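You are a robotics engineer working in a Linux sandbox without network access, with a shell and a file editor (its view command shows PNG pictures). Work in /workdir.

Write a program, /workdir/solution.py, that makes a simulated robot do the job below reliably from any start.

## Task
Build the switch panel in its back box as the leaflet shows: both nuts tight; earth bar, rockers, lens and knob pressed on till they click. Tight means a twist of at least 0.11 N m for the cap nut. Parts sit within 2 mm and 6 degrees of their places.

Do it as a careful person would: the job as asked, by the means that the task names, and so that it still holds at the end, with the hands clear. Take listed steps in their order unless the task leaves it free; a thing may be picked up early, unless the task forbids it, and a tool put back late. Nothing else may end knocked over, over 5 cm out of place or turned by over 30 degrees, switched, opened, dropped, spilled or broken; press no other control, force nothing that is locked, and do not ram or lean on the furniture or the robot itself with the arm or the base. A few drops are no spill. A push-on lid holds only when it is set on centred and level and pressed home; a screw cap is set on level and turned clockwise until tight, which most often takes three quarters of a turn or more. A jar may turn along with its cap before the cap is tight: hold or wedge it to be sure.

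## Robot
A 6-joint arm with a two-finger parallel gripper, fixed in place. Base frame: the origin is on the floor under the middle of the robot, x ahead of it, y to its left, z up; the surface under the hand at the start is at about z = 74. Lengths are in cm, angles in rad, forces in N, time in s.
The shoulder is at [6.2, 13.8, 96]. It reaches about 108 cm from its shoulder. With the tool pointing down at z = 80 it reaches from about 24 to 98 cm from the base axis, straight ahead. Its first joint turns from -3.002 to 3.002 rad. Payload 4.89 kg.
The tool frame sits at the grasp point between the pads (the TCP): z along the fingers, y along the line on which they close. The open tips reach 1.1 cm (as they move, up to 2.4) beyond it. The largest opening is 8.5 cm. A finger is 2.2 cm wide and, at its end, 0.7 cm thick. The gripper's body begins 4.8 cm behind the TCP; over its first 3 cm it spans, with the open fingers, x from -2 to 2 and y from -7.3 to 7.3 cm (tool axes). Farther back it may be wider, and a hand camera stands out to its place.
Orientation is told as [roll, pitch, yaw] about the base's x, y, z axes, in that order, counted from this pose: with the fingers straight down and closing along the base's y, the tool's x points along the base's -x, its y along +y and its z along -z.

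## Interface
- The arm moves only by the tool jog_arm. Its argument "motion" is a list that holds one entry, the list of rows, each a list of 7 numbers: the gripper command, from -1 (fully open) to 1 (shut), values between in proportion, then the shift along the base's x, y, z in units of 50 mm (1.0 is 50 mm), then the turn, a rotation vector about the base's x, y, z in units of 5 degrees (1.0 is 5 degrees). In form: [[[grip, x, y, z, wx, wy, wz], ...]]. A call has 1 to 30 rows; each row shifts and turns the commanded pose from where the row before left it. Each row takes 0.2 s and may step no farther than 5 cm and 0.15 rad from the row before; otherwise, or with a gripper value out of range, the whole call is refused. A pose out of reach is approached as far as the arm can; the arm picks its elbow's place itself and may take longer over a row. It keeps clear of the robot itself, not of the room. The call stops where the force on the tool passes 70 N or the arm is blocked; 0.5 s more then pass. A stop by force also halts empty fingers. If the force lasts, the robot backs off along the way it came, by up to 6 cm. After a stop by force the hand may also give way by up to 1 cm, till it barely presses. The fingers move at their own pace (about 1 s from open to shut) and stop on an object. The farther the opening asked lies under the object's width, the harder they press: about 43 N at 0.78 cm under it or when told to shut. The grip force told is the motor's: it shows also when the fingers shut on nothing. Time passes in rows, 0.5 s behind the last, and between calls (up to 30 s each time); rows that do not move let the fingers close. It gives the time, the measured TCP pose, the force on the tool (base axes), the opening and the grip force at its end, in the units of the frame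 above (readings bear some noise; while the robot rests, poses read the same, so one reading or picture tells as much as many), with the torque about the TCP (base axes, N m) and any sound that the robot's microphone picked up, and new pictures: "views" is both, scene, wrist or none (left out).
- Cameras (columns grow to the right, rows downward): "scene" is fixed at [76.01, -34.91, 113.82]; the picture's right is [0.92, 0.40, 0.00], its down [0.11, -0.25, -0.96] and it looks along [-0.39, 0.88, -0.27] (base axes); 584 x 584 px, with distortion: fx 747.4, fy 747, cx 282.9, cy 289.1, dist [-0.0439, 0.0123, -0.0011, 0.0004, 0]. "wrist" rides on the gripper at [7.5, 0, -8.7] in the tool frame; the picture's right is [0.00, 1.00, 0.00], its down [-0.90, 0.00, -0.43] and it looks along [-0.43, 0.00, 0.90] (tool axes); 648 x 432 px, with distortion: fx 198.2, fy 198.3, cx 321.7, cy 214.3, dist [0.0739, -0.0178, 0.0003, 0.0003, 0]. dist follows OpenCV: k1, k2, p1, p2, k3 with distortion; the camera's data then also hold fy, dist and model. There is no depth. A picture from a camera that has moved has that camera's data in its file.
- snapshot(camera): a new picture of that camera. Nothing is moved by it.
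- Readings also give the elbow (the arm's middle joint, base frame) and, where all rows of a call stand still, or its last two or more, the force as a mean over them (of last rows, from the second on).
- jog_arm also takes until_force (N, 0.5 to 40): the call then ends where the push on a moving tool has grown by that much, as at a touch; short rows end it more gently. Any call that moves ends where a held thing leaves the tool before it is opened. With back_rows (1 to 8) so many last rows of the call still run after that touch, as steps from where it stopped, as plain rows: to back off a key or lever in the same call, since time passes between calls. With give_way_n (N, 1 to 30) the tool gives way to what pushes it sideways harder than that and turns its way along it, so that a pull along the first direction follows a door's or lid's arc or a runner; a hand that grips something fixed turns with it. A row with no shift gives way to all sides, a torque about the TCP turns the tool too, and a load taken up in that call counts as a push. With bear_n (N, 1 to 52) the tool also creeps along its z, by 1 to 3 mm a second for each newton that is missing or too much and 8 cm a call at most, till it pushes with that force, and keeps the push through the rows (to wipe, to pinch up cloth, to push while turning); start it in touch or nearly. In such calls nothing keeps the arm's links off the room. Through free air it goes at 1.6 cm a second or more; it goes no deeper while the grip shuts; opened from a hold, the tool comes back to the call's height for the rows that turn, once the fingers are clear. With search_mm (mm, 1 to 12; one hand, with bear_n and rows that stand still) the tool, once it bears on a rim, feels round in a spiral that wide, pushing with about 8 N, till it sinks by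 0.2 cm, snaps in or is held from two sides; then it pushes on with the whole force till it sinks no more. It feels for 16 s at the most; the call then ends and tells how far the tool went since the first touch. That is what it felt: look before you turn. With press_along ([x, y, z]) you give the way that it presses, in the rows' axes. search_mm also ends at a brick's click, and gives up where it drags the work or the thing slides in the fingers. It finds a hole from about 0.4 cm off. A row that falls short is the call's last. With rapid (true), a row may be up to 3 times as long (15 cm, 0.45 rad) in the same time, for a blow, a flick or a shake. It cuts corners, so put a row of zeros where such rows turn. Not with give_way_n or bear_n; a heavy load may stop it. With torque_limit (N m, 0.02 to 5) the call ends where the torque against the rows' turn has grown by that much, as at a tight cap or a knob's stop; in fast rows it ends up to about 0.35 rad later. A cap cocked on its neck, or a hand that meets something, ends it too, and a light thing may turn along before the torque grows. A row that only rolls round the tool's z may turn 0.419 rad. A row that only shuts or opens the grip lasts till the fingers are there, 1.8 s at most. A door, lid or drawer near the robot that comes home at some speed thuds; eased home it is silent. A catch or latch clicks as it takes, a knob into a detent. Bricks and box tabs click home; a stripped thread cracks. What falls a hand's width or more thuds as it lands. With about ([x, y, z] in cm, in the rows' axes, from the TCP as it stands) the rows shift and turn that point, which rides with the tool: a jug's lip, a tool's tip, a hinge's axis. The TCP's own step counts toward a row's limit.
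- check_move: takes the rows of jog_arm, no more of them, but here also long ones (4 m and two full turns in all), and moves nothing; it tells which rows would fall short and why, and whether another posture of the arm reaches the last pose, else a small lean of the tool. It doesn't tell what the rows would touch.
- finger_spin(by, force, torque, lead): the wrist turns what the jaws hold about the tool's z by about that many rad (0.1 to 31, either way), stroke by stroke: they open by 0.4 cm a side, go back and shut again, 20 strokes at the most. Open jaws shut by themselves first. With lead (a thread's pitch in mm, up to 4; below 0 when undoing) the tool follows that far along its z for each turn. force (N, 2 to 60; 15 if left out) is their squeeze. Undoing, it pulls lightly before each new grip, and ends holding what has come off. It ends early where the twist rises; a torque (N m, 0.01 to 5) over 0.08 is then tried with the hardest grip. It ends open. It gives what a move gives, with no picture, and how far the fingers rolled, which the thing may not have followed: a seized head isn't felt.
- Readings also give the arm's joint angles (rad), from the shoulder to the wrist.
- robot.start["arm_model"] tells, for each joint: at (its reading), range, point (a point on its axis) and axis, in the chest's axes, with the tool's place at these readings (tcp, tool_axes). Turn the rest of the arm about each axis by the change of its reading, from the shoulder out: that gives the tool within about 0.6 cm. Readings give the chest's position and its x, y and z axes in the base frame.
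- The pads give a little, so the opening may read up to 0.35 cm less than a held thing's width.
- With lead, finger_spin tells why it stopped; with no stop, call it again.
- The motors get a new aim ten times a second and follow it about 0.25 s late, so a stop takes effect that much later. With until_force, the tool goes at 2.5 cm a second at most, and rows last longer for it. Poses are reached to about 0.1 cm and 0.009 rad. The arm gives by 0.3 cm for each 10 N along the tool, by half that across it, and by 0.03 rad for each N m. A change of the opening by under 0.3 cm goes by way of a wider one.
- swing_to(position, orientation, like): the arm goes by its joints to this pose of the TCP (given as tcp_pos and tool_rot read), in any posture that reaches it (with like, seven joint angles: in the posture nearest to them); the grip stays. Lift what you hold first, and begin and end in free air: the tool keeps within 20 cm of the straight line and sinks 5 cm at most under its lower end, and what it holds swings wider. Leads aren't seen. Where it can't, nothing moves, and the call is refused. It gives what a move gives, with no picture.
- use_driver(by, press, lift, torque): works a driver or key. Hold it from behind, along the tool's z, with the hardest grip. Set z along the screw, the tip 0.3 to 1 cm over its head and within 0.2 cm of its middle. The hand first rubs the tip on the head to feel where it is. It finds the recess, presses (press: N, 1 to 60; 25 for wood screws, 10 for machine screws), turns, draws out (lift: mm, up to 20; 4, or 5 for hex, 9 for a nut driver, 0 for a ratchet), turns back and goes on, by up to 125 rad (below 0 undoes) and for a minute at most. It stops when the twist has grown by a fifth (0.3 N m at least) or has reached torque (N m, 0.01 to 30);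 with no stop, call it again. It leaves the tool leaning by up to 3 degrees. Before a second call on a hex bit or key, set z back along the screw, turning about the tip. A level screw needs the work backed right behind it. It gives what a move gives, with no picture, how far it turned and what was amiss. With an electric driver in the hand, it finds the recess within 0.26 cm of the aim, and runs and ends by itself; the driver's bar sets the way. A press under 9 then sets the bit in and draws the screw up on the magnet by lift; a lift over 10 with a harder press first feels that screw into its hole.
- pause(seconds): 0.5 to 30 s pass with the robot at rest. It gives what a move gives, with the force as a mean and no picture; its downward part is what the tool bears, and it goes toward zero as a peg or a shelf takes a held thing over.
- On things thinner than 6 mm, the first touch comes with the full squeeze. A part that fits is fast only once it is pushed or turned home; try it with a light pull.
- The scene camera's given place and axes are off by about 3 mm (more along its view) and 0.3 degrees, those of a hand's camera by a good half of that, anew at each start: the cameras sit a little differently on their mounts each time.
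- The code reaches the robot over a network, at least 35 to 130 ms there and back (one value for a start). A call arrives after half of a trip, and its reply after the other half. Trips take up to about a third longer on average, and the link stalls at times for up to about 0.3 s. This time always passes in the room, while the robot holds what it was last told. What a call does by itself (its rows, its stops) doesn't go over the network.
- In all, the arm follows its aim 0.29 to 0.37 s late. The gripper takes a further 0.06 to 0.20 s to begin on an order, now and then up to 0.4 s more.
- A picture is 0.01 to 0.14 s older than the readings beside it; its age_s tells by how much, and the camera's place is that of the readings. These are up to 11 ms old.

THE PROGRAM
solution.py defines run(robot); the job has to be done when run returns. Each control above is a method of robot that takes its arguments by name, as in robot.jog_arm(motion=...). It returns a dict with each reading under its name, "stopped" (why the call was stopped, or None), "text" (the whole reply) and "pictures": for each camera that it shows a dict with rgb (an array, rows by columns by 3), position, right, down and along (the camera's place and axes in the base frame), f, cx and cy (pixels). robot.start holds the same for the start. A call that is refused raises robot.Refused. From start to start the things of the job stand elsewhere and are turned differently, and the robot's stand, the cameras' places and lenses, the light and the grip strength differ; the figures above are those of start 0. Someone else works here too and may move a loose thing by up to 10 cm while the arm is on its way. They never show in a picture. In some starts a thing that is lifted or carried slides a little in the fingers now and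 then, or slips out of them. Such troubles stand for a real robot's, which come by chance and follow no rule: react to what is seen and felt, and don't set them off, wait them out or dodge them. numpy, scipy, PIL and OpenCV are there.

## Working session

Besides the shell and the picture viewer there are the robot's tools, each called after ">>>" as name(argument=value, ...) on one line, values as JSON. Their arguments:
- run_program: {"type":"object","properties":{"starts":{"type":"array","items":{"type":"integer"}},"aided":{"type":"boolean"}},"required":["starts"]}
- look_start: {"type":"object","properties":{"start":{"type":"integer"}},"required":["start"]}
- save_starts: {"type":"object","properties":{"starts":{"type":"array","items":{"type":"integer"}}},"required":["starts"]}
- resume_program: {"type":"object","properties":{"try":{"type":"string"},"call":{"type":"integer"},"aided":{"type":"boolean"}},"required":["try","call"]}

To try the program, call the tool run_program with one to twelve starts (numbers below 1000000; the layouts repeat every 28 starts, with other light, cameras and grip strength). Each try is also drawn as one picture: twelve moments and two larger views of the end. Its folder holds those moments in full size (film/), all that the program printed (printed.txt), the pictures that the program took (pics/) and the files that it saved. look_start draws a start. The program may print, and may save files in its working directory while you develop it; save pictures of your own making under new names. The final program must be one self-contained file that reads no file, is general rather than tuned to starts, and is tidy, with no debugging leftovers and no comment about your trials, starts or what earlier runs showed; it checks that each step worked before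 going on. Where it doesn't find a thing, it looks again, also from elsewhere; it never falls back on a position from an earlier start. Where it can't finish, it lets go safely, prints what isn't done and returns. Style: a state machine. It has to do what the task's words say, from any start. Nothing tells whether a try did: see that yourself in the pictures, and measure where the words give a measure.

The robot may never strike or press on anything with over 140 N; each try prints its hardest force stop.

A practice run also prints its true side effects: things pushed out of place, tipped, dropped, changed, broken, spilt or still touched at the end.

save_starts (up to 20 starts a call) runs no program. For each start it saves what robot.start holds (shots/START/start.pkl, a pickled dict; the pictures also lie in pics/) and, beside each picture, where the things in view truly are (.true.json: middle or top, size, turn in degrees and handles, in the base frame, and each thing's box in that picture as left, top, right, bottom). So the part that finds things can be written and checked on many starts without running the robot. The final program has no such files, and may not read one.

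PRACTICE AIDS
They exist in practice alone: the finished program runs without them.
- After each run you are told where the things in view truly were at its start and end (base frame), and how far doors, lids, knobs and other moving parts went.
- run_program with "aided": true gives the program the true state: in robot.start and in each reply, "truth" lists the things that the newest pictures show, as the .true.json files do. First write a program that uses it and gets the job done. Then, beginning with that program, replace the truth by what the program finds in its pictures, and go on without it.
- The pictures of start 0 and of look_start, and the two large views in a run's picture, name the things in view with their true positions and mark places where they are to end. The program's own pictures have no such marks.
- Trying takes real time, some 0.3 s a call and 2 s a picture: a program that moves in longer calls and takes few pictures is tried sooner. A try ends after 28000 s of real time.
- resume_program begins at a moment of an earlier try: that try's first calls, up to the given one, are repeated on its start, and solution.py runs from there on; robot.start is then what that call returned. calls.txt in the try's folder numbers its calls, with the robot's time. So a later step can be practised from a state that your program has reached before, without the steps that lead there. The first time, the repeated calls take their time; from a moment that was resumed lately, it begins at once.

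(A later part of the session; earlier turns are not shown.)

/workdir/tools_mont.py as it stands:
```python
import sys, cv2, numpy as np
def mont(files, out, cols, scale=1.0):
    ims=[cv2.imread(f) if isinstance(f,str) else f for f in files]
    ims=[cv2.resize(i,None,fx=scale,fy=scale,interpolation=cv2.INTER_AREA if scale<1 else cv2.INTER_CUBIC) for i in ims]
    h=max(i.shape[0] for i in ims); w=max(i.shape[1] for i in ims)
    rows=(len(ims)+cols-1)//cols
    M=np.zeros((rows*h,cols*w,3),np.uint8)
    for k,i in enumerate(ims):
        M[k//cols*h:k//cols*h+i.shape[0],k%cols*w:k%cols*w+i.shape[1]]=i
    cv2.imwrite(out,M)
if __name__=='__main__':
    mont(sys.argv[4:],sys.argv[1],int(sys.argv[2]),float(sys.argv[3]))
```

```bash
cd /workdir; ls; wc -l src/*.py hook.py dev.py; cat src/a_head.py src/b_parts.py
```

```text
ba.py
build.sh
dev.py
geo.py
hook.py
pics
runs
shapes.py
shots
sol.py
solution.py
src
start0
tmp
tools_mont.py
x1.py
xlib.py
  160 src/a_head.py
  181 src/b_parts.py
  120 src/c_view.py
  206 src/d_find.py
  173 src/e_plan.py
   76 src/f_arm.py
  328 src/g_job.py
   55 hook.py
   48 dev.py
 1347 total
"""Builds the switch panel in its back box, part by part, as the leaflet shows.

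Lengths are in cm, angles in rad, forces in N. Poses are 4 x 4 matrices in the base frame.
A part's own frame has its origin in the middle of its underside and z up.
"""
from collections import Counter
from dataclasses import dataclass
from enum import Enum, auto
from functools import lru_cache
from itertools import product

import cv2
import numpy as np
from scipy.spatial.transform import Rotation

TABLE = 74.0
UP = np.array([0.0, 0.0, 1.0])


# ---------------------------------------------------------------- geometry

def turn(vector):
    return Rotation.from_rotvec(vector).as_matrix()


def turn_between(start, end):
    return Rotation.from_matrix(end[:3, :3] @ start[:3, :3].T).as_rotvec()


def frame(position=(0, 0, 0), rotation=np.eye(3)):
    pose = np.eye(4)
    pose[:3, :3], pose[:3, 3] = rotation, position
    return pose


def flat(x, y, z=0.0, yaw=0.0):
    return frame((x, y, z), turn(UP * yaw))


def raised(pose, height):
    return flat(0, 0, height) @ pose


def inverse(pose):
    return frame(-pose[:3, :3].T @ pose[:3, 3], pose[:3, :3].T)


def apply(pose, points):
    return np.asarray(points, float) @ pose[:3, :3].T + pose[:3, 3]


def nudge(step):
    """The pose of a small shift (first three numbers) and turn (last three)."""
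    return frame(step[:3], turn(step[3:6]))


def heading(pose):
    return np.arctan2(pose[1, 0], pose[0, 0])


def apart(one, other):
    return np.linalg.norm(one[:2, 3] - other[:2, 3])


def wrap(angle, period=2 * np.pi):
    return (angle + period / 2) % period - period / 2


def block(half_x, half_y, low, high, x=0.0, y=0.0):
    return [[x - half_x, y - half_y, low], [x + half_x, y + half_y, high]]


def crosses(blocks, points, eye, margin=0.0):
    """Which of the sight lines from the points to the eye pass through a block."""
    way = eye - points
    way = np.where(abs(way) < 1e-9, 1e-9, way)
    hit = np.zeros(len(points), bool)
    for low, high in np.asarray(blocks, float).reshape(-1, 2, 3):
        a, b = (low - margin - points) / way, (high + margin - points) / way
        hit |= np.minimum(a, b).max(1).clip(0) < np.maximum(a, b).min(1).clip(None, 1)
    return hit


# ---------------------------------------------------------------- the hand

OPEN = 8.5
HAND_DOWN = np.diag([-1.0, 1.0, -1.0])
# A finger from its tip up: half width, thickness, and from where to where.
FINGER = ((1.1, 0.8, 0.0, 0.5), (1.1, 1.45, 0.5, 3.0), (1.95, 2.2, 3.0, 3.9), (1.95, 3.2, 3.9, 11.0))


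def tool_pose(position, yaw, tilt=0.0):
    """Fingers down, closing along the turned y; a tilt swings them toward the turned x."""
    return frame(position, turn(UP * yaw) @ turn([0, -tilt, 0]) @ HAND_DOWN)


def tip_length(width):
    """How far the finger tips reach beyond the TCP at an opening."""
    return np.sqrt(5.75 ** 2 - (min(width, OPEN) / 2 - 0.57) ** 2) - 3.3


def finger_blocks(width):
    """The fingers and their links as blocks in the tool frame."""
    tip, half = tip_length(width), width / 2
    blocks = [block(2.0, 3.8, -9.0, -4.8)]
    for side, (wide, thick, front, back) in product((-1, 1), FINGER):
        blocks.append(block(wide, thick / 2, tip - back, tip - front, y=side * (half + thick / 2)))
    return blocks


BODY_BLOCKS = [block(3.8, 3.8, -28.0, -7.8),              # palm and wrist
               block(3.2, 1.6, -12.5, -7.9, x=6.7),       # camera
               block(1.6, 2.0, -11.7, -7.5, x=-5.1)]      # cable box


def skin(blocks, spacing):
    """Points spread over the faces of blocks."""
    points = []
    for low, high in np.array(blocks):
        lines = [np.linspace(a, b, 1 + int(np.ceil((b - a) / spacing))) for a, b in zip(low, high)]
        grid = np.stack(np.meshgrid(*lines), -1).reshape(-1, 3)
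        points.append(grid[(np.isclose(grid, low) | np.isclose(grid, high)).any(1)])
    return np.vstack(points)


@lru_cache(maxsize=None)
def hand_points(*widths):
    """Points on the hand, in the tool frame, with the fingers at each of these openings."""
    return np.vstack([skin(BODY_BLOCKS, 1.5)] + [skin(finger_blocks(width), 0.6) for width in widths])


SHOULDER = np.array([6.1, 0.0, 96.0])


def posture(tool):
    """How far the arm is stretched at a tool pose, and the angles of its first and last joints."""
    wrist = tool[:3, 3] - 24.2 * tool[:3, 2] - SHOULDER
    first = np.arctan2(wrist[1], wrist[0]) - np.arcsin(13.35 / max(np.hypot(*wrist[:2]), 13.4))
    side = np.array([-np.sin(first), np.cos(first), 0.0])
    link = np.cross(tool[:3, 2], side)
    link /= np.linalg.norm(link)
    return np.linalg.norm(wrist - 13.35 * side - 10 * link), first, np.arctan2(link @ tool[:3, 1], -link @ tool[:3, 0])


def reachable(tool, spare=0.0):
    stretch, _, last = posture(tool)
    return 22 < stretch < 81.1 - spare and abs(last) < 3.0 - 0.1 * spare


def way(start, goal, stride=2.5):
    """Tool poses along a straight line, turning the way round that the last joint allows."""
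    (_, first, last), (_, first_then, last_then) = posture(start), posture(goal)
    yaw = wrap(np.arctan2(-goal[0, 1], goal[1, 1]) - np.arctan2(-start[0, 1], start[1, 1]))
    yaw += 2 * np.pi * np.round((first_then - first - last_then + last - yaw) / (2 * np.pi))
    lean = Rotation.from_matrix(start[:3, :3].T @ turn(-UP * yaw) @ goal[:3, :3]).as_rotvec()
    shift = goal[:3, 3] - start[:3, 3]
    count = int(max(np.linalg.norm(shift) / stride, (abs(yaw) + np.linalg.norm(lean)) / 0.14)) + 1
    return [frame(start[:3, 3] + share * shift, turn(UP * yaw * share) @ start[:3, :3] @ turn(lean * share))
            for share in np.arange(1, count + 1) / count]


# ---------------------------------------------------------------- the parts

class Shape:
    """A thing's edges, for fitting to pictures, and its solid blocks and rods."""

    def __init__(self):
        self.points, self.tangents = np.zeros((0, 3)), np.zeros((0, 3))
        self.blocks, self.rods = [], []

    def _add(self, points, tangents):
        self.points = np.vstack([self.points, points])
        self.tangents = np.vstack([self.tangents, np.broadcast_to(tangents, points.shape)])
        return self

    def line(self, start, end):
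        start, way = np.array(start, float), np.subtract(end, start)
        length = np.linalg.norm(way)
        count = int(np.clip(length / 0.3, 2, 24))
        return self._add(start + np.outer(np.arange(1, count + 1) / (count + 1), way), way / length)

    def rectangle(self, half_x, half_y, z, x=0.0):
        for side in (-1, 1):
            self.line((x - half_x, side * half_y, z), (x + half_x, side * half_y, z))
            self.line((x + side * half_x, -half_y, z), (x + side * half_x, half_y, z))
        return self

    def circle(self, radius, z, x=0.0, y=0.0):
        angle = np.linspace(0, 2 * np.pi, int(6 + 16 * radius), endpoint=False)
        outward = np.c_[np.cos(angle), np.sin(angle), 0 * angle]
        return self._add(outward * radius + (x, y, z), np.cross(UP, outward))

    def posts(self, half_x, half_y, low, high):
        for x in (-half_x, half_x):
            for y in (-half_y, half_y):
                self.line((x, y, low), (x, y, high))
        return self

    def solid(self, half_x, half_y, low, high, x=0.0, y=0.0):
        self.blocks.append(block(half_x, half_y, low, high, x, y))
        return self

    def cuboid(self, half_x, half_y, low, high):
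        self.rectangle(half_x, half_y, low).rectangle(half_x, half_y, high)
        return self.posts(half_x, half_y, low, high).solid(half_x, half_y, low, high)

    def walls(self, half_x, half_y, inner_x, inner_y, low, high):
        self.rectangle(half_x, half_y, high).rectangle(inner_x, inner_y, high)
        for side in (-1, 1):
            self.solid(half_x, (half_y - inner_y) / 2, low, high, y=side * (half_y + inner_y) / 2)
            self.solid((half_x - inner_x) / 2, half_y, low, high, x=side * (half_x + inner_x) / 2)
        return self

    def rod(self, radius, low, high, x=0.0):
        self.rods.append((x, radius, low, high))
        return self

    def bounds(self):
        return self.blocks + [block(radius, radius, low, high, x) for x, radius, low, high in self.rods]

    def edges(self, eye):
        """Points and tangents of the edges that the shape itself does not hide from the eye."""
        points, tangents = [self.points], [self.tangents]
        for x, radius, low, high in self.rods:
            way = eye[:2] - (x, 0)
            spread = np.arccos(radius / max(np.linalg.norm(way), 1.01 * radius))
            heights = np.arange(low + 0.15, high - 0.1, 0.3)
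            for angle in np.arctan2(way[1], way[0]) + np.array([-spread, spread]):
                points.append(np.outer(heights, UP) + (x + radius * np.cos(angle), radius * np.sin(angle), 0))
                tangents.append(np.outer(np.ones(len(heights)), UP))
        points, tangents = np.vstack(points), np.vstack(tangents)
        shown = ~self.hides(points, eye, -0.02)
        return points[shown], tangents[shown]

    def hides(self, points, eye, margin):
        hidden = crosses(self.blocks, points, eye, margin)
        way = eye - points + 1e-9
        for x, radius, low, high in self.rods:
            a, b = (low - margin - points[:, 2]) / way[:, 2], (high + margin - points[:, 2]) / way[:, 2]
            first, last = np.minimum(a, b).clip(0), np.maximum(a, b).clip(None, 1)
            offset = points[:, :2] - (x, 0)
            nearest = np.clip(-(offset * way[:, :2]).sum(1) / (way[:, :2] ** 2).sum(1), first, last)
            gap = np.linalg.norm(offset + nearest[:, None] * way[:, :2], axis=1)
            hidden |= (first < last) & (gap < radius + margin)
        return hidden


STUD = 9.6
PITCH = 2.6


def box_shape():
    shape = Shape().rectangle(12.5, 4.09, 1.2).solid(12.5, 4.09, 0.0, 0.8)
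    shape.walls(10.67, 2.9, 8.42, 2.61, 0.0, 4.0).rectangle(10.67, 2.9, 1.2)
    for x in (-STUD, STUD):
        shape.rod(0.235, 4.0, 6.45, x)
    return shape


def plate_shape(window_y, bays=0):
    shape = Shape().walls(10.69, 2.89, 7.855, window_y, 0.0, 0.8)
    shape.circle(0.295, 0.8, -STUD).circle(0.295, 0.8, STUD)
    for bay in range(bays):
        shape.rectangle(1.107, 1.652, 0.49, x=(bay - 2.5) * PITCH)
    return shape


def module_shape():
    shape = Shape().rectangle(1.23, 1.87, 3.4).posts(1.23, 1.87, 1.9, 3.4).solid(1.23, 1.87, 1.8, 3.4)
    shape.rectangle(1.24, 2.21, 1.86).solid(1.24, 2.21, 1.8, 1.9)
    return shape.rectangle(1.01, 1.6, 0.0).posts(1.01, 1.6, 0.0, 1.8).solid(1.01, 1.6, 0.0, 1.8)


def rocker_shape():
    shape = Shape().rectangle(1.096, 1.69, 0.44).posts(1.096, 1.69, 0.44, 1.46)
    for side in (-1, 1):
        shape.line((-1.096, side * 1.69, 1.46), (1.096, side * 1.69, 1.46))
        for end in (-1, 1):
            shape.line((side * 1.096, end * 1.69, 1.46), (side * 1.096, 0, 1.26))
    return shape.solid(1.096, 1.69, 0.44, 1.26).solid(0.6, 1.03, 0.0, 0.44)


def cap_shape(radius, shoulder, top_radius, top):
    shape = Shape().rod(radius, 0.0, shoulder).rod(top_radius, shoulder, top)
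    return shape.circle(radius, 0.0).circle(radius, shoulder).circle(top_radius, top)


@dataclass(eq=False)
class Kind:
    """A sort of part. It is fitted with the fingers closing along its y."""
    name: str
    shape: Shape
    colours: tuple          # of its top face
    face: tuple             # half length, half width and height of that face
    hole: tuple = (0, 0)    # half sizes of the face's middle, which has another colour
    round: bool = False
    width: float = 0.0      # between the fingers
    tips: float = 0.0       # height of the finger tips over its underside
    seat: float = 0.0       # height of its underside over the table when it is home
    entry: float = 0.0      # that height where it first meets its place
    slots: tuple = (0.0,)   # its places along the box
    clicks: bool = False


def module_kind(name, shape, colour, slots, hole=(0, 0)):
    return Kind(name, shape, (colour,), (1.23, 1.87, 3.4), hole, width=3.8, tips=2.3, seat=2.7, entry=4.8,
                slots=slots)


SWITCH_SLOTS = (-1.5 * PITCH, -0.5 * PITCH, 0.5 * PITCH)
BOX = Kind('back box', box_shape(), ('black', 'grey'), (10.67, 2.9, 4.0))
BAR = Kind('earth bar', Shape().cuboid(3.6, 0.63, 0.0, 1.42).rectangle(3.3, 0.35, 1.42), ('green', 'brass'),
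           (3.6, 0.63, 1.42), width=1.3, tips=0.45, seat=0.8, entry=1.6, clicks=True)
GRID = Kind('grid', plate_shape(2.28, bays=6), ('blue',), (10.69, 2.89, 0.8), (7.6, 1.9),
            width=5.8, tips=0.15, seat=4.0, entry=6.5)
SWITCH = module_kind('switch', module_shape().rectangle(0.68, 1.09, 3.4), 'black', SWITCH_SLOTS)
OUTLET = module_kind('outlet', module_shape().circle(0.2, 3.4, y=-0.95).circle(0.2, 3.4).circle(0.2, 3.4, y=0.95),
                     'cream', (2.5 * PITCH,), (0.3, 1.2))
DIMMER = module_kind('dimmer', module_shape().rod(0.3, 3.4, 4.4).circle(0.3, 3.4), 'grey', (1.5 * PITCH,), (0.6, 0.6))
LAMP = module_kind('lamp', module_shape().rod(0.58, 3.4, 4.1).circle(0.58, 3.4), 'orange', (-2.5 * PITCH,), (0.8, 0.8))
COVER = Kind('cover', plate_shape(1.99), ('white',), (10.69, 2.89, 0.8), (7.85, 1.99),
             width=5.8, tips=0.15, seat=4.8, entry=6.5)
NUT = Kind('cap nut', cap_shape(0.745, 1.41, 0.6, 1.62), ('white', 'grey'), (0.68, 0.68, 1.55), round=True,
           width=1.5, tips=0.8, seat=5.6, entry=6.5, slots=(-STUD, STUD))
ROCKER = Kind('rocker', rocker_shape(), ('white',), (1.1, 1.69, 1.36), width=3.4, tips=0.6, seat=5.7, entry=6.1,
              slots=SWITCH_SLOTS, clicks=True)
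KNOB = Kind('knob', cap_shape(1.0, 1.35, 0.88, 1.52), ('white',), (0.97, 0.97, 1.4), round=True,
            width=2.0, tips=0.4, seat=6.1, entry=7.1, slots=DIMMER.slots, clicks=True)
LENS = Kind('lens', cap_shape(0.89, 1.04, 0.69, 1.3), ('red',), (0.86, 0.86, 1.1), round=True,
            width=1.8, tips=0.3, seat=6.1, entry=6.95, slots=LAMP.slots, clicks=True)

LEAFLET = (BAR, GRID, SWITCH, OUTLET, DIMMER, LAMP, COVER, NUT, ROCKER, KNOB, LENS)
PLAINEST_FIRST = (GRID, COVER, LAMP, OUTLET, SWITCH, DIMMER, BAR, ROCKER, LENS, KNOB, NUT)


@dataclass(eq=False)
class Thing:
    kind: Kind
    pose: np.ndarray
    score: float = 0.0
```

```bash
cd /workdir; cat src/c_view.py src/d_find.py
```

```text
# ---------------------------------------------------------------- pictures

# Log brightness, log red/green and log blue/green against the bench top, then the spread of
# the brightness and that of the tint.
COLOURS = {
    'bench': (-0.10, 0.00, 0.00, 0.35, 0.06),
    'white': (0.48, 0.21, -0.17, 0.16, 0.06),
    'cream': (0.25, 0.26, -0.31, 0.25, 0.05),
    'grey': (-0.10, 0.18, -0.16, 0.22, 0.06),
    'black': (-1.10, 0.19, -0.12, 0.40, 0.09),
    'blue': (-0.45, -0.11, 0.32, 0.40, 0.11),
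    'orange': (-0.30, 0.80, -0.85, 0.40, 0.17),
    'red': (-1.00, 1.45, -0.20, 0.50, 0.33),
    'green': (-0.35, -0.25, -0.45, 0.40, 0.18),
    'brass': (0.15, 0.22, -0.70, 0.30, 0.14),
    'wood': (-0.15, 0.52, -0.55, 0.35, 0.11),
}


def sample(image, pixels, how=cv2.INTER_LINEAR):
    """The image's values at a two-dimensional array of pixel positions."""
    return cv2.remap(image, pixels.astype(np.float32), None, how)


class View:
    """A picture with its camera. The mount is a correction of the camera's given pose."""

    def __init__(self, picture, tool=None, width=OPEN, mount=np.eye(4)):
        self.image = np.asarray(picture['rgb'], np.float32)[..., :3]
        axes = Rotation.from_matrix(np.array([picture[axis] for axis in ('right', 'down', 'along')], float).T)
        self.given = frame(picture['position'], axes.as_matrix())
        self.pose = self.given @ mount
        self.focal = np.array([picture['f'], picture.get('fy', picture['f'])], float)
        self.centre = np.array([picture['cx'], picture['cy']], float) - 0.5
        self.distortion = np.array(picture.get('dist', np.zeros(5)), float)
        self.tool, self.width = tool, width
        self._colours = None

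    @property
    def eye(self):
        return self.pose[:3, 3]

    def project(self, points, pose=None):
        """Pixel positions of points; those far outside the field of view get a position off the picture."""
        local = apply(inverse(self.pose if pose is None else pose), points)
        depth = np.maximum(local[..., 2], 1e-3)
        x, y = local[..., 0] / depth, local[..., 1] / depth
        square = x * x + y * y
        k1, k2, p1, p2, k3 = self.distortion
        gain = 1 + square * (k1 + square * (k2 + square * k3))
        bent = np.stack([x * gain + 2 * p1 * x * y + p2 * (square + 2 * x * x),
                         y * gain + 2 * p2 * x * y + p1 * (square + 2 * y * y)], -1)
        return np.where(square[..., None] < 3.2, bent * self.focal + self.centre, -100.0)

    def shows(self, points):
        """Which of the points are in the picture and not behind the hand."""
        pixels = self.project(points)
        shown = ((pixels > 4) & (pixels < np.array(self.image.shape[1::-1]) - 5)).all(1)
        if self.tool is not None:
            back = inverse(self.tool)
            shown[shown] = ~crosses(finger_blocks(self.width), apply(back, points[shown]), apply(back, self.eye), 0.12)
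        return shown

    def colour(self, *names):
        """For each pixel, the chance that it has one of these colours."""
        if self._colours is None:
            self._colours = self._sort_colours()
        return sum(self._colours[name].astype(np.float32) for name in names) / 255

    def _sort_colours(self):
        red, green, blue = np.log(cv2.GaussianBlur(self.image, (0, 0), 0.6) + 4).transpose(2, 0, 1)
        warm, cool = red - green, blue - green
        bench = (warm < -0.05) & (cool > 0) & (cool - warm > 0.14) & (cool - warm < 0.62) & (green > 3.9)
        if bench.sum() < 200:
            return {name: np.zeros(green.shape, np.uint8) for name in COLOURS}
        counts, warms, cools = np.histogram2d(warm[bench], cool[bench], 50, [[-0.5, 0], [0, 0.5]])
        row, column = np.unravel_index(cv2.GaussianBlur(counts, (0, 0), 2).argmax(), counts.shape)
        warm, cool = warm - float(warms[row]) - 0.005, cool - float(cools[column]) - 0.005
        bench = ((np.hypot(warm, cool) < 0.06) & (green > 3.7)).astype(np.float32)

        def spread(image):
            return cv2.resize(cv2.GaussianBlur(cv2.resize(image, (40, 30), interpolation=cv2.INTER_AREA), (0, 0), 3),
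                              image.shape[::-1])

        bright = green - (spread(green * bench) + 0.02 * np.median(green[bench > 0])) / (spread(bench) + 0.02)
        distance = np.array([((bright - level) / light) ** 2 + ((warm - a) ** 2 + (cool - b) ** 2) / tint ** 2
                             for level, a, b, light, tint in COLOURS.values()], np.float32)
        chance = np.exp(-0.5 * (distance - distance.min(0).clip(None, 16)).clip(None, 60))
        chance *= 255 / chance.sum(0).clip(1)
        return dict(zip(COLOURS, chance.astype(np.uint8)))

    def covered_by(self, things, margin=0.1):
        """A mask of the pixels that these things take up."""
        mask = np.zeros(self.image.shape[:2], np.uint8)
        for thing in things:
            for low, high in thing.kind.shape.bounds():
                cuts = np.linspace(low[0] - margin, high[0] + margin, 2 + int((high[0] - low[0]) / 5))
                for ends in zip(cuts, cuts[1:]):
                    corners = [(x, y, z) for x in ends for y in (low[1] - margin, high[1] + margin)
                               for z in (low[2], high[2])]
                    pixels = self.project(apply(thing.pose, corners))
                    if pixels.min() > -100:
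                        cv2.fillConvexPoly(mask, cv2.convexHull(pixels.round().astype(np.int32)), 1)
        return mask

    def edge_offsets(self, pixels, normals, reach):
        """How far along each normal the nearest clear edge lies, and how strong it is."""
        steps = np.arange(-reach - 1, reach + 1.01, 0.25)
        across = pixels[:, None] + steps[None, :, None] * normals[:, None]
        along = (normals[:, ::-1] * (-1, 1))[:, None]
        profile = sum(sample(self.image, across + side * along, cv2.INTER_CUBIC) for side in (-1, 0, 1)) / 3
        slope = np.linalg.norm(profile[:, 4:] - profile[:, :-4], axis=2)
        steps, middle = steps[3:-3], slope[:, 1:-1]
        peaks = np.where((middle >= slope[:, :-2]) & (middle > slope[:, 2:]), middle * np.exp(-(steps / reach) ** 2), 0)
        best, rows = peaks.argmax(1), np.arange(len(pixels))
        before, top, after = (slope[rows, best + k] for k in range(3))
        shift = 0.125 * (before - after) / np.minimum(before - 2 * top + after, -1e-6)
        return steps[best] + shift.clip(-0.25, 0.25), np.where(peaks.max(1) > 0, top, 0)


# ---------------------------------------------------------------- finding things

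ON_BENCH = (0, 1, 5)
ANY_WAY = (0, 1, 2, 3, 4, 5)


def edge_misses(shape, pose, view, reach, others):
    """The shape's edge points in a view, their normals there, and how far off the picture's edges are."""
    points, tangents = shape.edges(apply(inverse(pose), view.eye))
    world = apply(pose, points)
    shown = view.shows(world)
    for other in others:
        back = inverse(other.pose)
        shown &= ~other.kind.shape.hides(apply(back, world), apply(back, view.eye), 0.03)
    if shown.sum() < 5:
        return None
    world = world[shown]
    pixels = view.project(world)
    way = view.project(apply(pose, (points + 0.01 * tangents)[shown])) - pixels
    normals = way[:, ::-1] * (1, -1) / np.linalg.norm(way, axis=1, keepdims=True).clip(1e-9)
    span = max(1.3, reach * view.focal[0] / np.linalg.norm(pose[:3, 3] - view.eye))
    return (world, pixels, normals, span) + view.edge_offsets(pixels, normals, span)


def fit_edges(shape, pose, views, free=ON_BENCH, reaches=(0.3, 0.2, 0.12, 0.06, 0.06), others=(), calibrate=False):
    """Moves a pose, and if asked the camera's mount, until the shape's edges lie on those of the pictures.

    Returns the pose and the share of its edge points that lie on an edge.
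    """
    small, support = 1e-4, 0.0
    steps = np.eye(6) * small
    stiffness = np.array([1, 1, 1, 3, 3, 3.0])
    damping = np.diag(np.r_[stiffness[list(free)], 4 * stiffness if calibrate else []])
    for reach in reaches:
        rows, misses, weights, scales = [], [], [], []
        for view in views:
            found = edge_misses(shape, pose, view, reach, others)
            if found is None:
                continue
            world, pixels, normals, span, offsets, strength = found
            moved = [view.project(apply(pose @ nudge(steps[k]) @ inverse(pose), world)) for k in free]
            if calibrate:
                moved += [view.project(world, view.pose @ nudge(step)) for step in steps]
            rows.append(np.stack([((there - pixels) * normals).sum(1) / small for there in moved], 1))
            misses.append(offsets)
            weights.append(np.where(strength > 4, strength.clip(None, 30) / 30, 0))
            scales.append(np.full(len(offsets), max(0.3, span / 5)))
        if not rows:
            return pose, 0.0
        rows, misses, weights, scales = map(np.concatenate, (rows, misses, weights, scales))
        weights = weights * (abs(rows).max(1) < 1e4)
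        trust = weights
        for _ in range(8):
            change = np.linalg.solve(rows.T @ (rows * trust[:, None]) + damping, rows.T @ (misses * trust))
            left = misses - rows @ change
            trust = weights / (1 + (left / scales) ** 2)
        step = np.zeros(6)
        step[list(free)] = change[:len(free)]
        pose = pose @ nudge(step)
        if calibrate:
            for view in views:
                view.pose = view.pose @ nudge(change[len(free):])
        support = np.mean((abs(left) < 0.6) & (weights > 0))
    return pose, support


class Chart:
    """A level grid of cells around a pose, onto which pictures are laid."""

    def __init__(self, pose, half_x, half_y, cell=0.2):
        self.pose, self.cell = pose, cell
        self.x, self.y = np.meshgrid(np.arange(-half_x, half_x, cell), np.arange(-half_y, half_y, cell))

    def colour(self, views, names, z, known=()):
        """The share of these colours at a height, steep and near views first, and where any view sees."""
        points = apply(self.pose, np.dstack([self.x, self.y, np.full(self.x.shape, z)]))
        coarse = points[1::3, 1::3]
        total, weights = np.zeros(self.x.shape), np.zeros(self.x.shape)
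        for view in views:
            way = view.eye - coarse
            weight = view.shows(coarse.reshape(-1, 3)).reshape(coarse.shape[:2]) * way[..., 2] ** 2 / (way ** 2).sum(2) ** 2
            if weight.any():
                pixels = view.project(points)
                weight = cv2.resize(weight, self.x.shape[::-1], interpolation=cv2.INTER_NEAREST) * (pixels.min(2) > 0)
                weight *= 1 - sample(view.covered_by(known), pixels, cv2.INTER_NEAREST)
                total += weight * sample(view.colour(*names), pixels)
                weights += weight
        return (total / (weights + 1e-12)).astype(np.float32), (weights > 0).astype(np.float32)

    def mean(self, image, outer, inner, yaw, rounded=False):
        """The image's mean between two rectangles or circles around each cell."""
        count = int(np.hypot(*outer) / self.cell) + 1
        x, y = np.meshgrid(*[np.arange(-count, count + 1) * self.cell] * 2)
        x, y = abs(x * np.cos(yaw) + y * np.sin(yaw)), abs(y * np.cos(yaw) - x * np.sin(yaw))

        def within(half):
            depth = half[0] - np.hypot(x, y) if rounded else np.minimum(half[0] - x, half[1] - y)
            return (depth / self.cell + 0.5).clip(0, 1) * (half[0] > 0)

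        kernel = within(outer) - within(inner)
        return cv2.filter2D(image, -1, (kernel / kernel.sum()).astype(np.float32), borderType=cv2.BORDER_CONSTANT)

    def peaks(self, scores, yaws, least, count, spacing):
        """The best poses, with their scores, from one image of scores for each yaw."""
        best, which = np.max(scores, 0), np.argmax(scores, 0)
        found = []
        while len(found) < count and best.max() > least:
            cell = np.unravel_index(best.argmax(), best.shape)
            found.append((self.pose @ flat(self.x[cell], self.y[cell], 0, yaws[which[cell]]), float(best[cell])))
            best[np.hypot(self.x - self.x[cell], self.y - self.y[cell]) < spacing] = -1
        return found


def box_guesses(view, pose, half_x, half_y):
    """Likely poses of the box: a dark top on a wooden base that stands on the bench."""
    chart = Chart(pose, half_x, half_y, 0.4)
    dark, wood, bench = (chart.colour([view], names, z)[0]
                         for names, z in ((('black',), 4.0), (('wood', 'brass'), 1.0), (('bench',), 0.0)))
    yaws = np.arange(0, np.pi, 0.06)
    scores = [chart.mean(dark, (10.4, 2.7), (0, 0), yaw) * chart.mean(wood, (12.5, 4.1), (10.9, 3.1), yaw)
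              * (chart.mean(bench, (14.5, 6), (13, 4.6), yaw) + 0.2) for yaw in yaws]
    return chart.peaks(scores, yaws, 0.03, 2, 12)


def top_guesses(kind, views, chart, known, count):
    """Likely poses of a kind, from the colour and size of its top face."""
    half, height = np.array(kind.face[:2]), kind.face[2]
    colour, seen = chart.colour(views, kind.colours, height, known)
    yaws = [0.0] if kind.round else np.linspace(0, np.pi, int(8 + 4 * half.max()), endpoint=False)
    scores = []
    for yaw in yaws:
        face, ring = (half - 0.08, kind.hole, yaw, kind.round), (half + 0.8, half + 0.2, yaw, kind.round)
        scores.append(chart.mean(colour, *face) / chart.mean(seen, *face).clip(0.7)
                      - chart.mean(colour, *ring) / chart.mean(seen, *ring).clip(0.3))
    return chart.peaks(scores, yaws, 0.25, count, 1.5 * half.min() + 0.5)


def match_outline(kind, pose, views, known):
    """The poses near a guess that put a part's outline best on what is not bench, best first."""
    half = np.array(kind.face[:2])
    body = kind.shape.points[::max(1, len(kind.shape.points) // 70)]
    body = body - np.c_[0.06 * np.sign(body[:, :2]), np.zeros(len(body))]
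    angle = np.linspace(0, 2 * np.pi, 24, endpoint=False)
    rim = np.c_[np.cos(angle), np.sin(angle)]
    if not kind.round:
        rim /= abs(rim).max(1, keepdims=True)
    face, ring = (np.c_[rim * (half + grown), np.full(len(rim), kind.face[2])] for grown in (-0.15, 0.25))
    shifts = np.stack(np.meshgrid(*[np.arange(-1.05, 1.1, 0.15)] * 2, [0.0]), -1).reshape(-1, 1, 3)
    turns = [0.0] if kind.round else np.arange(-7, 8) * 0.13 / max(1, half.max() / 2) ** 1.3
    scores = np.zeros((len(turns), len(shifts)))
    for view in views:
        covered = view.covered_by(known) > 0
        solid = cv2.GaussianBlur(np.where(covered, 0.6, 1 - view.colour('bench')).astype(np.float32), (0, 0), 1)
        top = cv2.GaussianBlur(np.where(covered, 0.5, view.colour(*kind.colours)).astype(np.float32), (0, 0), 1)
        for points, image, weight in ((body, solid, 0.0 if kind is NUT else 2.0), (face, top, 1.0), (ring, top, -0.5)):
            shown = view.shows(apply(pose, points))
            if shown.any():
                for row, yaw in enumerate(turns):
                    pixels = view.project(apply(pose @ flat(0, 0, 0, yaw), points[shown]) + shifts)
                    scores[row] += weight * sample(image, pixels).sum(1) / len(points)
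    return [flat(*shifts[scores[row].argmax(), 0]) @ pose @ flat(0, 0, 0, turns[row])
            for row in np.argsort(-scores.max(1))[:3]]


def likeness(thing, views, known):
    """How well the pictures show the part's colour on its top face and something else around it."""
    kind, half = thing.kind, np.array(thing.kind.face[:2])
    chart = Chart(thing.pose, *(half + 1.2), 0.1)
    colour, seen = chart.colour(views, kind.colours, kind.face[2], known)
    x, y = abs(chart.x), abs(chart.y)
    out = np.hypot(x, y) - half[0] if kind.round else np.maximum(x - half[0], y - half[1])
    face = (out < -0.1) & ((x > kind.hole[0]) | (y > kind.hole[1]))
    ring = (out > 0.25) & (out < 0.8)
    return colour[face].sum() / max(seen[face].sum(), 0.6 * face.sum()) - colour[ring].sum() / max(seen[ring].sum(), 1)


def nearest_views(views, thing, count=3):
    middle = apply(thing.pose, [(0, 0, thing.kind.face[2])])
    return sorted((view for view in views if view.shows(middle)[0]),
                  key=lambda view: np.linalg.norm(view.eye - middle))[:count]


def refit(kind, pose, views, known):
    """A part on the bench fitted from a pose close to it, with a score for how well the pictures show it."""
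    others = [thing for thing in known if apart(thing.pose, pose) < 24]
    pose, support = fit_edges(kind.shape, pose, views, ON_BENCH[:2] if kind.round else ON_BENCH, others=others)
    return Thing(kind, pose, support * max(0.0, likeness(Thing(kind, pose), views, others)))


def find(kind, views, chart, known, count):
    """Parts of a kind on the chart, best first; known things are left out of the pictures."""
    found = []
    for guess, _ in top_guesses(kind, views, chart, known, count):
        near = nearest_views(views, Thing(kind, guess))
        fits = [refit(kind, pose, near, known) for pose in match_outline(kind, guess, near, known)]
        found.append(max(fits, key=lambda thing: thing.score))
    found.sort(key=lambda thing: -thing.score)
    return [thing for rank, thing in enumerate(found)
            if all(apart(thing.pose, better.pose) > 1.6 * min(kind.face[:2]) for better in found[:rank])]


def facing_robot(pose):
    """The box's pose with its y pointing away from the robot."""
    return pose if pose[:2, 1] @ pose[:2, 3] > 0 else pose @ flat(0, 0, 0, np.pi)
```

```bash
cd /workdir; cat src/e_plan.py src/f_arm.py
```

```text
# ---------------------------------------------------------------- room to move

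class Bench:
    """The bench around the box: where its top is, and how high other things stand on and by it."""
    HALF = np.array([64.0, 44.0])
    COARSE, FINE = 0.4, 0.1

    def __init__(self, box, views, things):
        self.back = inverse(box)
        chart = Chart(box, *self.HALF, self.COARSE)
        top = np.max([chart.colour([view], ('bench',), 0.0, things)[0] for view in views], 0) > 0.5
        under = self._stamp(np.zeros(top.shape, np.float32), self.COARSE, things, 0.9, whole=True) > 0
        top = cv2.morphologyEx((top | under).astype(np.uint8), cv2.MORPH_OPEN, np.ones((3, 3), np.uint8))
        top = cv2.morphologyEx(top, cv2.MORPH_CLOSE, np.ones((3, 3), np.uint8))
        labels = cv2.connectedComponents(top, connectivity=4)[1]
        self.top = labels == np.bincount(labels[top > 0]).argmax()
        self.inside = cv2.distanceTransform(self.top.astype(np.uint8), cv2.DIST_L2, 3) * self.COARSE

        # Going back from the front edge, a short gap in the top is a low thing and a long one is
        # a board that leans back, such as the leaflet. Where there is no top at all is a wall.
        row = np.arange(len(top))[:, None]
        before = np.maximum.accumulate(np.where(self.top, row, -1))
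        after = np.minimum.accumulate(np.where(self.top, row, 1000)[::-1])[::-1]
        heights = np.where((after - before) * self.COARSE < 12, 3.0, 1.9 * (row - before) * self.COARSE)
        heights[self.top | (before < 0)] = 0
        heights = cv2.dilate(heights.astype(np.float32), np.ones((1, 5), np.uint8))
        wall = self.top.sum(0) * self.COARSE < 10
        heights[:, np.convolve(wall, np.ones(7), 'same') > 0] = 99
        self.fixed = cv2.resize(heights, None, fx=4, fy=4, interpolation=cv2.INTER_NEAREST)
        self.front = chart.y[np.median(self.top.argmax(0)[~wall]).astype(int), 0]
        self.ends = chart.x[0, ~wall][[0, -1]]

    def _cells(self, points, cell):
        return (apply(self.back, points)[..., :2] + self.HALF) / cell

    def _stamp(self, heights, cell, things, margin, whole=False):
        slabs = []
        for thing in things:
            bounds = np.array(thing.kind.shape.bounds())
            for low, high in [(bounds[:, 0].min(0), bounds[:, 1].max(0))] if whole else bounds:
                corners = apply(thing.pose, list(product(*zip(low - margin, high + margin))))
                slabs.append((corners[:, 2].max() - margin - TABLE, corners))
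        for height, corners in slabs:
            cells = cv2.convexHull(self._cells(corners, cell).round().astype(np.int32))[:, 0]
            (left, top), (right, bottom) = cells.min(0).clip(0), cells.max(0) + 1
            window = heights[top:bottom, left:right]
            if window.size:
                np.maximum(window, cv2.fillConvexPoly(np.zeros_like(window), cells - (left, top), height), out=window)
        return heights

    def heights(self, things, margin):
        """The map of heights with these things on it, each grown sideways by the margin."""
        return self._stamp(self.fixed.copy(), self.FINE, things, margin)

    def _read(self, image, points, cell):
        cells = self._cells(points, cell).round().astype(int).clip(0, np.array(image.shape[::-1]) - 1)
        return image[cells[..., 1], cells[..., 0]]

    def overlap(self, heights, pose, points):
        """By how much a body would have to rise to clear the map."""
        world = apply(pose, points)
        return (self._read(heights, world, self.FINE) + TABLE - world[:, 2]).max()

    def room(self, points):
        """How far the points are from the nearest edge of the free top."""
        return self._read(self.inside, points, self.COARSE).min()

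    def route(self, start, goal, points, things, gap, hub):
        """Tool poses that rise, pass over everything by the gap and sink to the goal; None if there are none."""
        heights = self.heights(things, 1.2)
        keep, take = start[:3, :3], goal[:3, :3]
        for stops in ([], [frame(goal[:3, 3], keep)], [frame(start[:3, 3], take)], [frame(hub, keep), frame(hub, take)]):
            path = [start]
            for stop in stops + [goal]:
                path += way(path[-1], stop)
            lifts = np.array([max(0.0, self.overlap(heights, pose, points) + gap) for pose in path])
            order = np.arange(len(path))
            lifts = (lifts - 1.2 * (abs(order - order[:, None]) - 1).clip(0)).max(1)
            path = [raised(pose, lift) for pose, lift in zip(path, lifts)]
            if lifts.max() < 16 and all(reachable(pose, -0.4) for pose in path):
                return way(start, path[0], 1.0) + path[:1] + path + path[-1:] + way(path[-1], goal, 1.0)
        return None


@dataclass
class Hold:
    """A way to hold a part: a point on it, the turn of the fingers from its y, and their height."""
    width: float
    tips: float
    x: float = 0.0
    y: float = 0.0
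    yaw: float = 0.0
    tilt: float = 0.0
    fitting: bool = False   # the part can be fitted from this hold

    def tool(self, part):
        spot = apply(part, (self.x, self.y, 0.0))
        pose = tool_pose(spot, heading(part) + self.yaw, self.tilt)
        along = pose[:3, 2]
        pose[:3, 3] += UP * (self.tips + 1.1 * abs(np.sin(self.tilt))) + along * (0.4, 0.4, 0)
        pose[:3, 3] -= along * tip_length(self.width)
        return pose


def fitting_holds(kind):
    yaws = np.arange(24) * np.pi / 12 if kind.round else (0.0, np.pi)
    return [Hold(kind.width, kind.tips, yaw=yaw, fitting=True) for yaw in yaws]


def moving_holds(kind, tilt):
    """Holds that are good enough to move a part to a better place."""
    half_x, half_y, height = kind.face
    if kind.round:
        return [Hold(kind.width, 0.2, yaw=yaw, tilt=tilt) for yaw in np.arange(24) * np.pi / 12]
    if kind in (GRID, COVER):
        spots = [(kind.width, 0.15, x, 0, 0) for x in (0, -3, 3, -6, 6)]
        if kind is COVER:
            spots += [(0.9, 0.15, x, y, 0) for x in (0, -4, 4) for y in (-2.44, 2.44)]
            spots += [(2.84, 0.15, x, 0, np.pi / 2) for x in (-9.27, 9.27)]
        spots = spots if abs(tilt) < 0.3 else []
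    else:
        spots = [(kind.width, 2.15 if height > 3 else 0.2, x, 0, 0) for x in ((0, -2.3, 2.3) if kind is BAR else (0,))]
        spots.append((2 * half_x, 2.0 if height > 3 else 0.2, 0, 0, np.pi / 2))
    return [Hold(width, tips, x, y, yaw + flip, tilt) for width, tips, x, y, yaw in spots for flip in (0, np.pi)]


def hover_height(kind, hold):
    return max(2.5, kind.face[2] + 2.2 - hold.tips)


def choose_hold(bench, part, others, holds, margins=(1.0, 0.5, 0.2), spare=0.0):
    """The hold with the most room around it and the opening to go down with, or None."""
    tools = [(hold, hold.tool(part.pose)) for hold in holds]
    tools = [(hold, tool) for hold, tool in tools
             if reachable(tool, spare) and reachable(raised(tool, hover_height(part.kind, hold)), spare)]
    tools.sort(key=lambda pair: abs(posture(pair[1])[2]) + np.hypot(pair[0].x, pair[0].y))
    for margin in margins if tools else ():
        heights = bench.heights(others, margin)
        for play in (1.6, 0.8):
            for hold, tool in tools:
                opening = round(min(hold.width + play, OPEN), 1)
                if bench.overlap(heights, tool, hand_points(hold.width, opening)) < -0.05:
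                    return hold, opening
    return None


def choose_moving_hold(bench, part, others):
    for tilt in (0.0, 0.26, 0.52, 0.78):
        holds = moving_holds(part.kind, tilt) + (moving_holds(part.kind, -tilt) if tilt else [])
        choice = choose_hold(bench, part, others, holds, spare=0.5)
        if choice:
            return choice
    return None


def parking_place(bench, part, held, width, others):
    """The nearest free pose on the bench from which the held part can be taken up again for fitting."""
    here, grip = part.pose, inverse(held)
    outline = skin(part.kind.shape.bounds(), 0.6)
    level = flat(*here[:2, 3], TABLE, heading(here))
    steps = sorted(product(np.arange(-44, 45, 2.0), repeat=2), key=lambda step: np.hypot(*step))
    for space in (2.5, 1.0):
        heights = bench.heights(others, space)
        for step, yaw in product(steps, (0, 0.6, -0.6, np.pi / 2, -np.pi / 2)):
            place = flat(*step) @ level @ flat(0, 0, 0, yaw)
            if (bench.room(apply(place, outline)) > space + 1 and bench.overlap(heights, place, outline) < 0.05
                    and reachable(raised(place @ grip, 5), 3)
                    and bench.overlap(heights, raised(place @ grip, 0.3), hand_points(round(width + 1.2, 1))) < 0
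                    and choose_hold(bench, Thing(part.kind, place), others, fitting_holds(part.kind), (1.0,), 3)):
                return place
    return None


# ---------------------------------------------------------------- the arm

SHUT = 0.0


class Arm:
    """Moves are told from the measured pose, so each one also takes out the error of the last."""

    def __init__(self, robot):
        self.robot = robot
        self.mount = np.eye(4)
        self.clicks = 0
        self._take(robot.start)
        self.opening = OPEN

    def _take(self, reply):
        self.reply = reply
        self.pose = frame(reply['tcp_pos'], Rotation.from_euler('xyz', reply['tool_rot']).as_matrix() @ HAND_DOWN)
        self.width = reply['width']
        self.clicks += any(line.startswith('heard') and ('snap' in line or 'click' in line)
                           for line in reply['text'].splitlines())
        return not reply['stopped']

    def follow(self, poses, rest=3, **options):
        """Goes through the poses and rests; tells whether it got there without a stop."""
        grip, rows = 1 - 2 * self.opening / OPEN, []
        for start, end in zip([self.pose] + poses, poses):
            rows.append([grip, *(end[:3, 3] - start[:3, 3]) / 5, *np.degrees(turn_between(start, end)) / 5])
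        rows = np.array(rows + [[grip] + [0] * 6] * rest).tolist()
        return all(self._take(self.robot.jog_arm(motion=[rows[first:first + 30]], **options))
                   for first in range(0, len(rows), 30))

    def move(self, goal, stride=2.5, **options):
        return self.follow(way(self.pose, goal, stride), **options)

    def rise(self, height, stride=1.0):
        return self.move(raised(self.pose, height), stride, rest=1)

    def grip(self, opening):
        self.opening = min(opening, OPEN)
        self.follow([], rest=4)

    def settle(self, goal, tolerance=0.03, turn_tolerance=0.004):
        """Takes out what is left of the way to a pose."""
        for _ in range(7):
            shift, twist = goal[:3, 3] - self.pose[:3, 3], turn_between(self.pose, goal)
            placed = np.hypot(*shift[:2]) < tolerance and abs(shift[2]) < 0.15
            aligned = abs(twist).max() < turn_tolerance
            if placed and aligned:
                break
            gain = 1.0 if np.linalg.norm(shift) > 0.2 else 0.7
            self.move(frame(self.pose[:3, 3] + gain * shift, turn(twist * gain * (not aligned)) @ self.pose[:3, :3]),
                      rest=2)

    def feel(self, goal, force, stride):
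        """Goes slowly to a pose; tells whether it touched something on the way."""
        return not self.move(goal, stride, rest=0, until_force=force)

    def press(self, force, **options):
        self.follow([], rest=8, bear_n=force, press_along=[0, 0, -1], **options)

    def ease(self):
        """Takes the push off the tool."""
        push = self.reply['ft_force'][2]
        if push > 2:
            self.rise(0.03 * (push - 1))

    def spin(self, angle, torque, lead):
        self._take(self.robot.finger_spin(by=angle, force=15, torque=torque, lead=lead))
        self.opening = min(self.width, OPEN)
        return self.reply['text']

    def look(self):
        return View(self.robot.snapshot(camera='wrist')['pictures']['wrist'], self.pose, self.width, self.mount)
```

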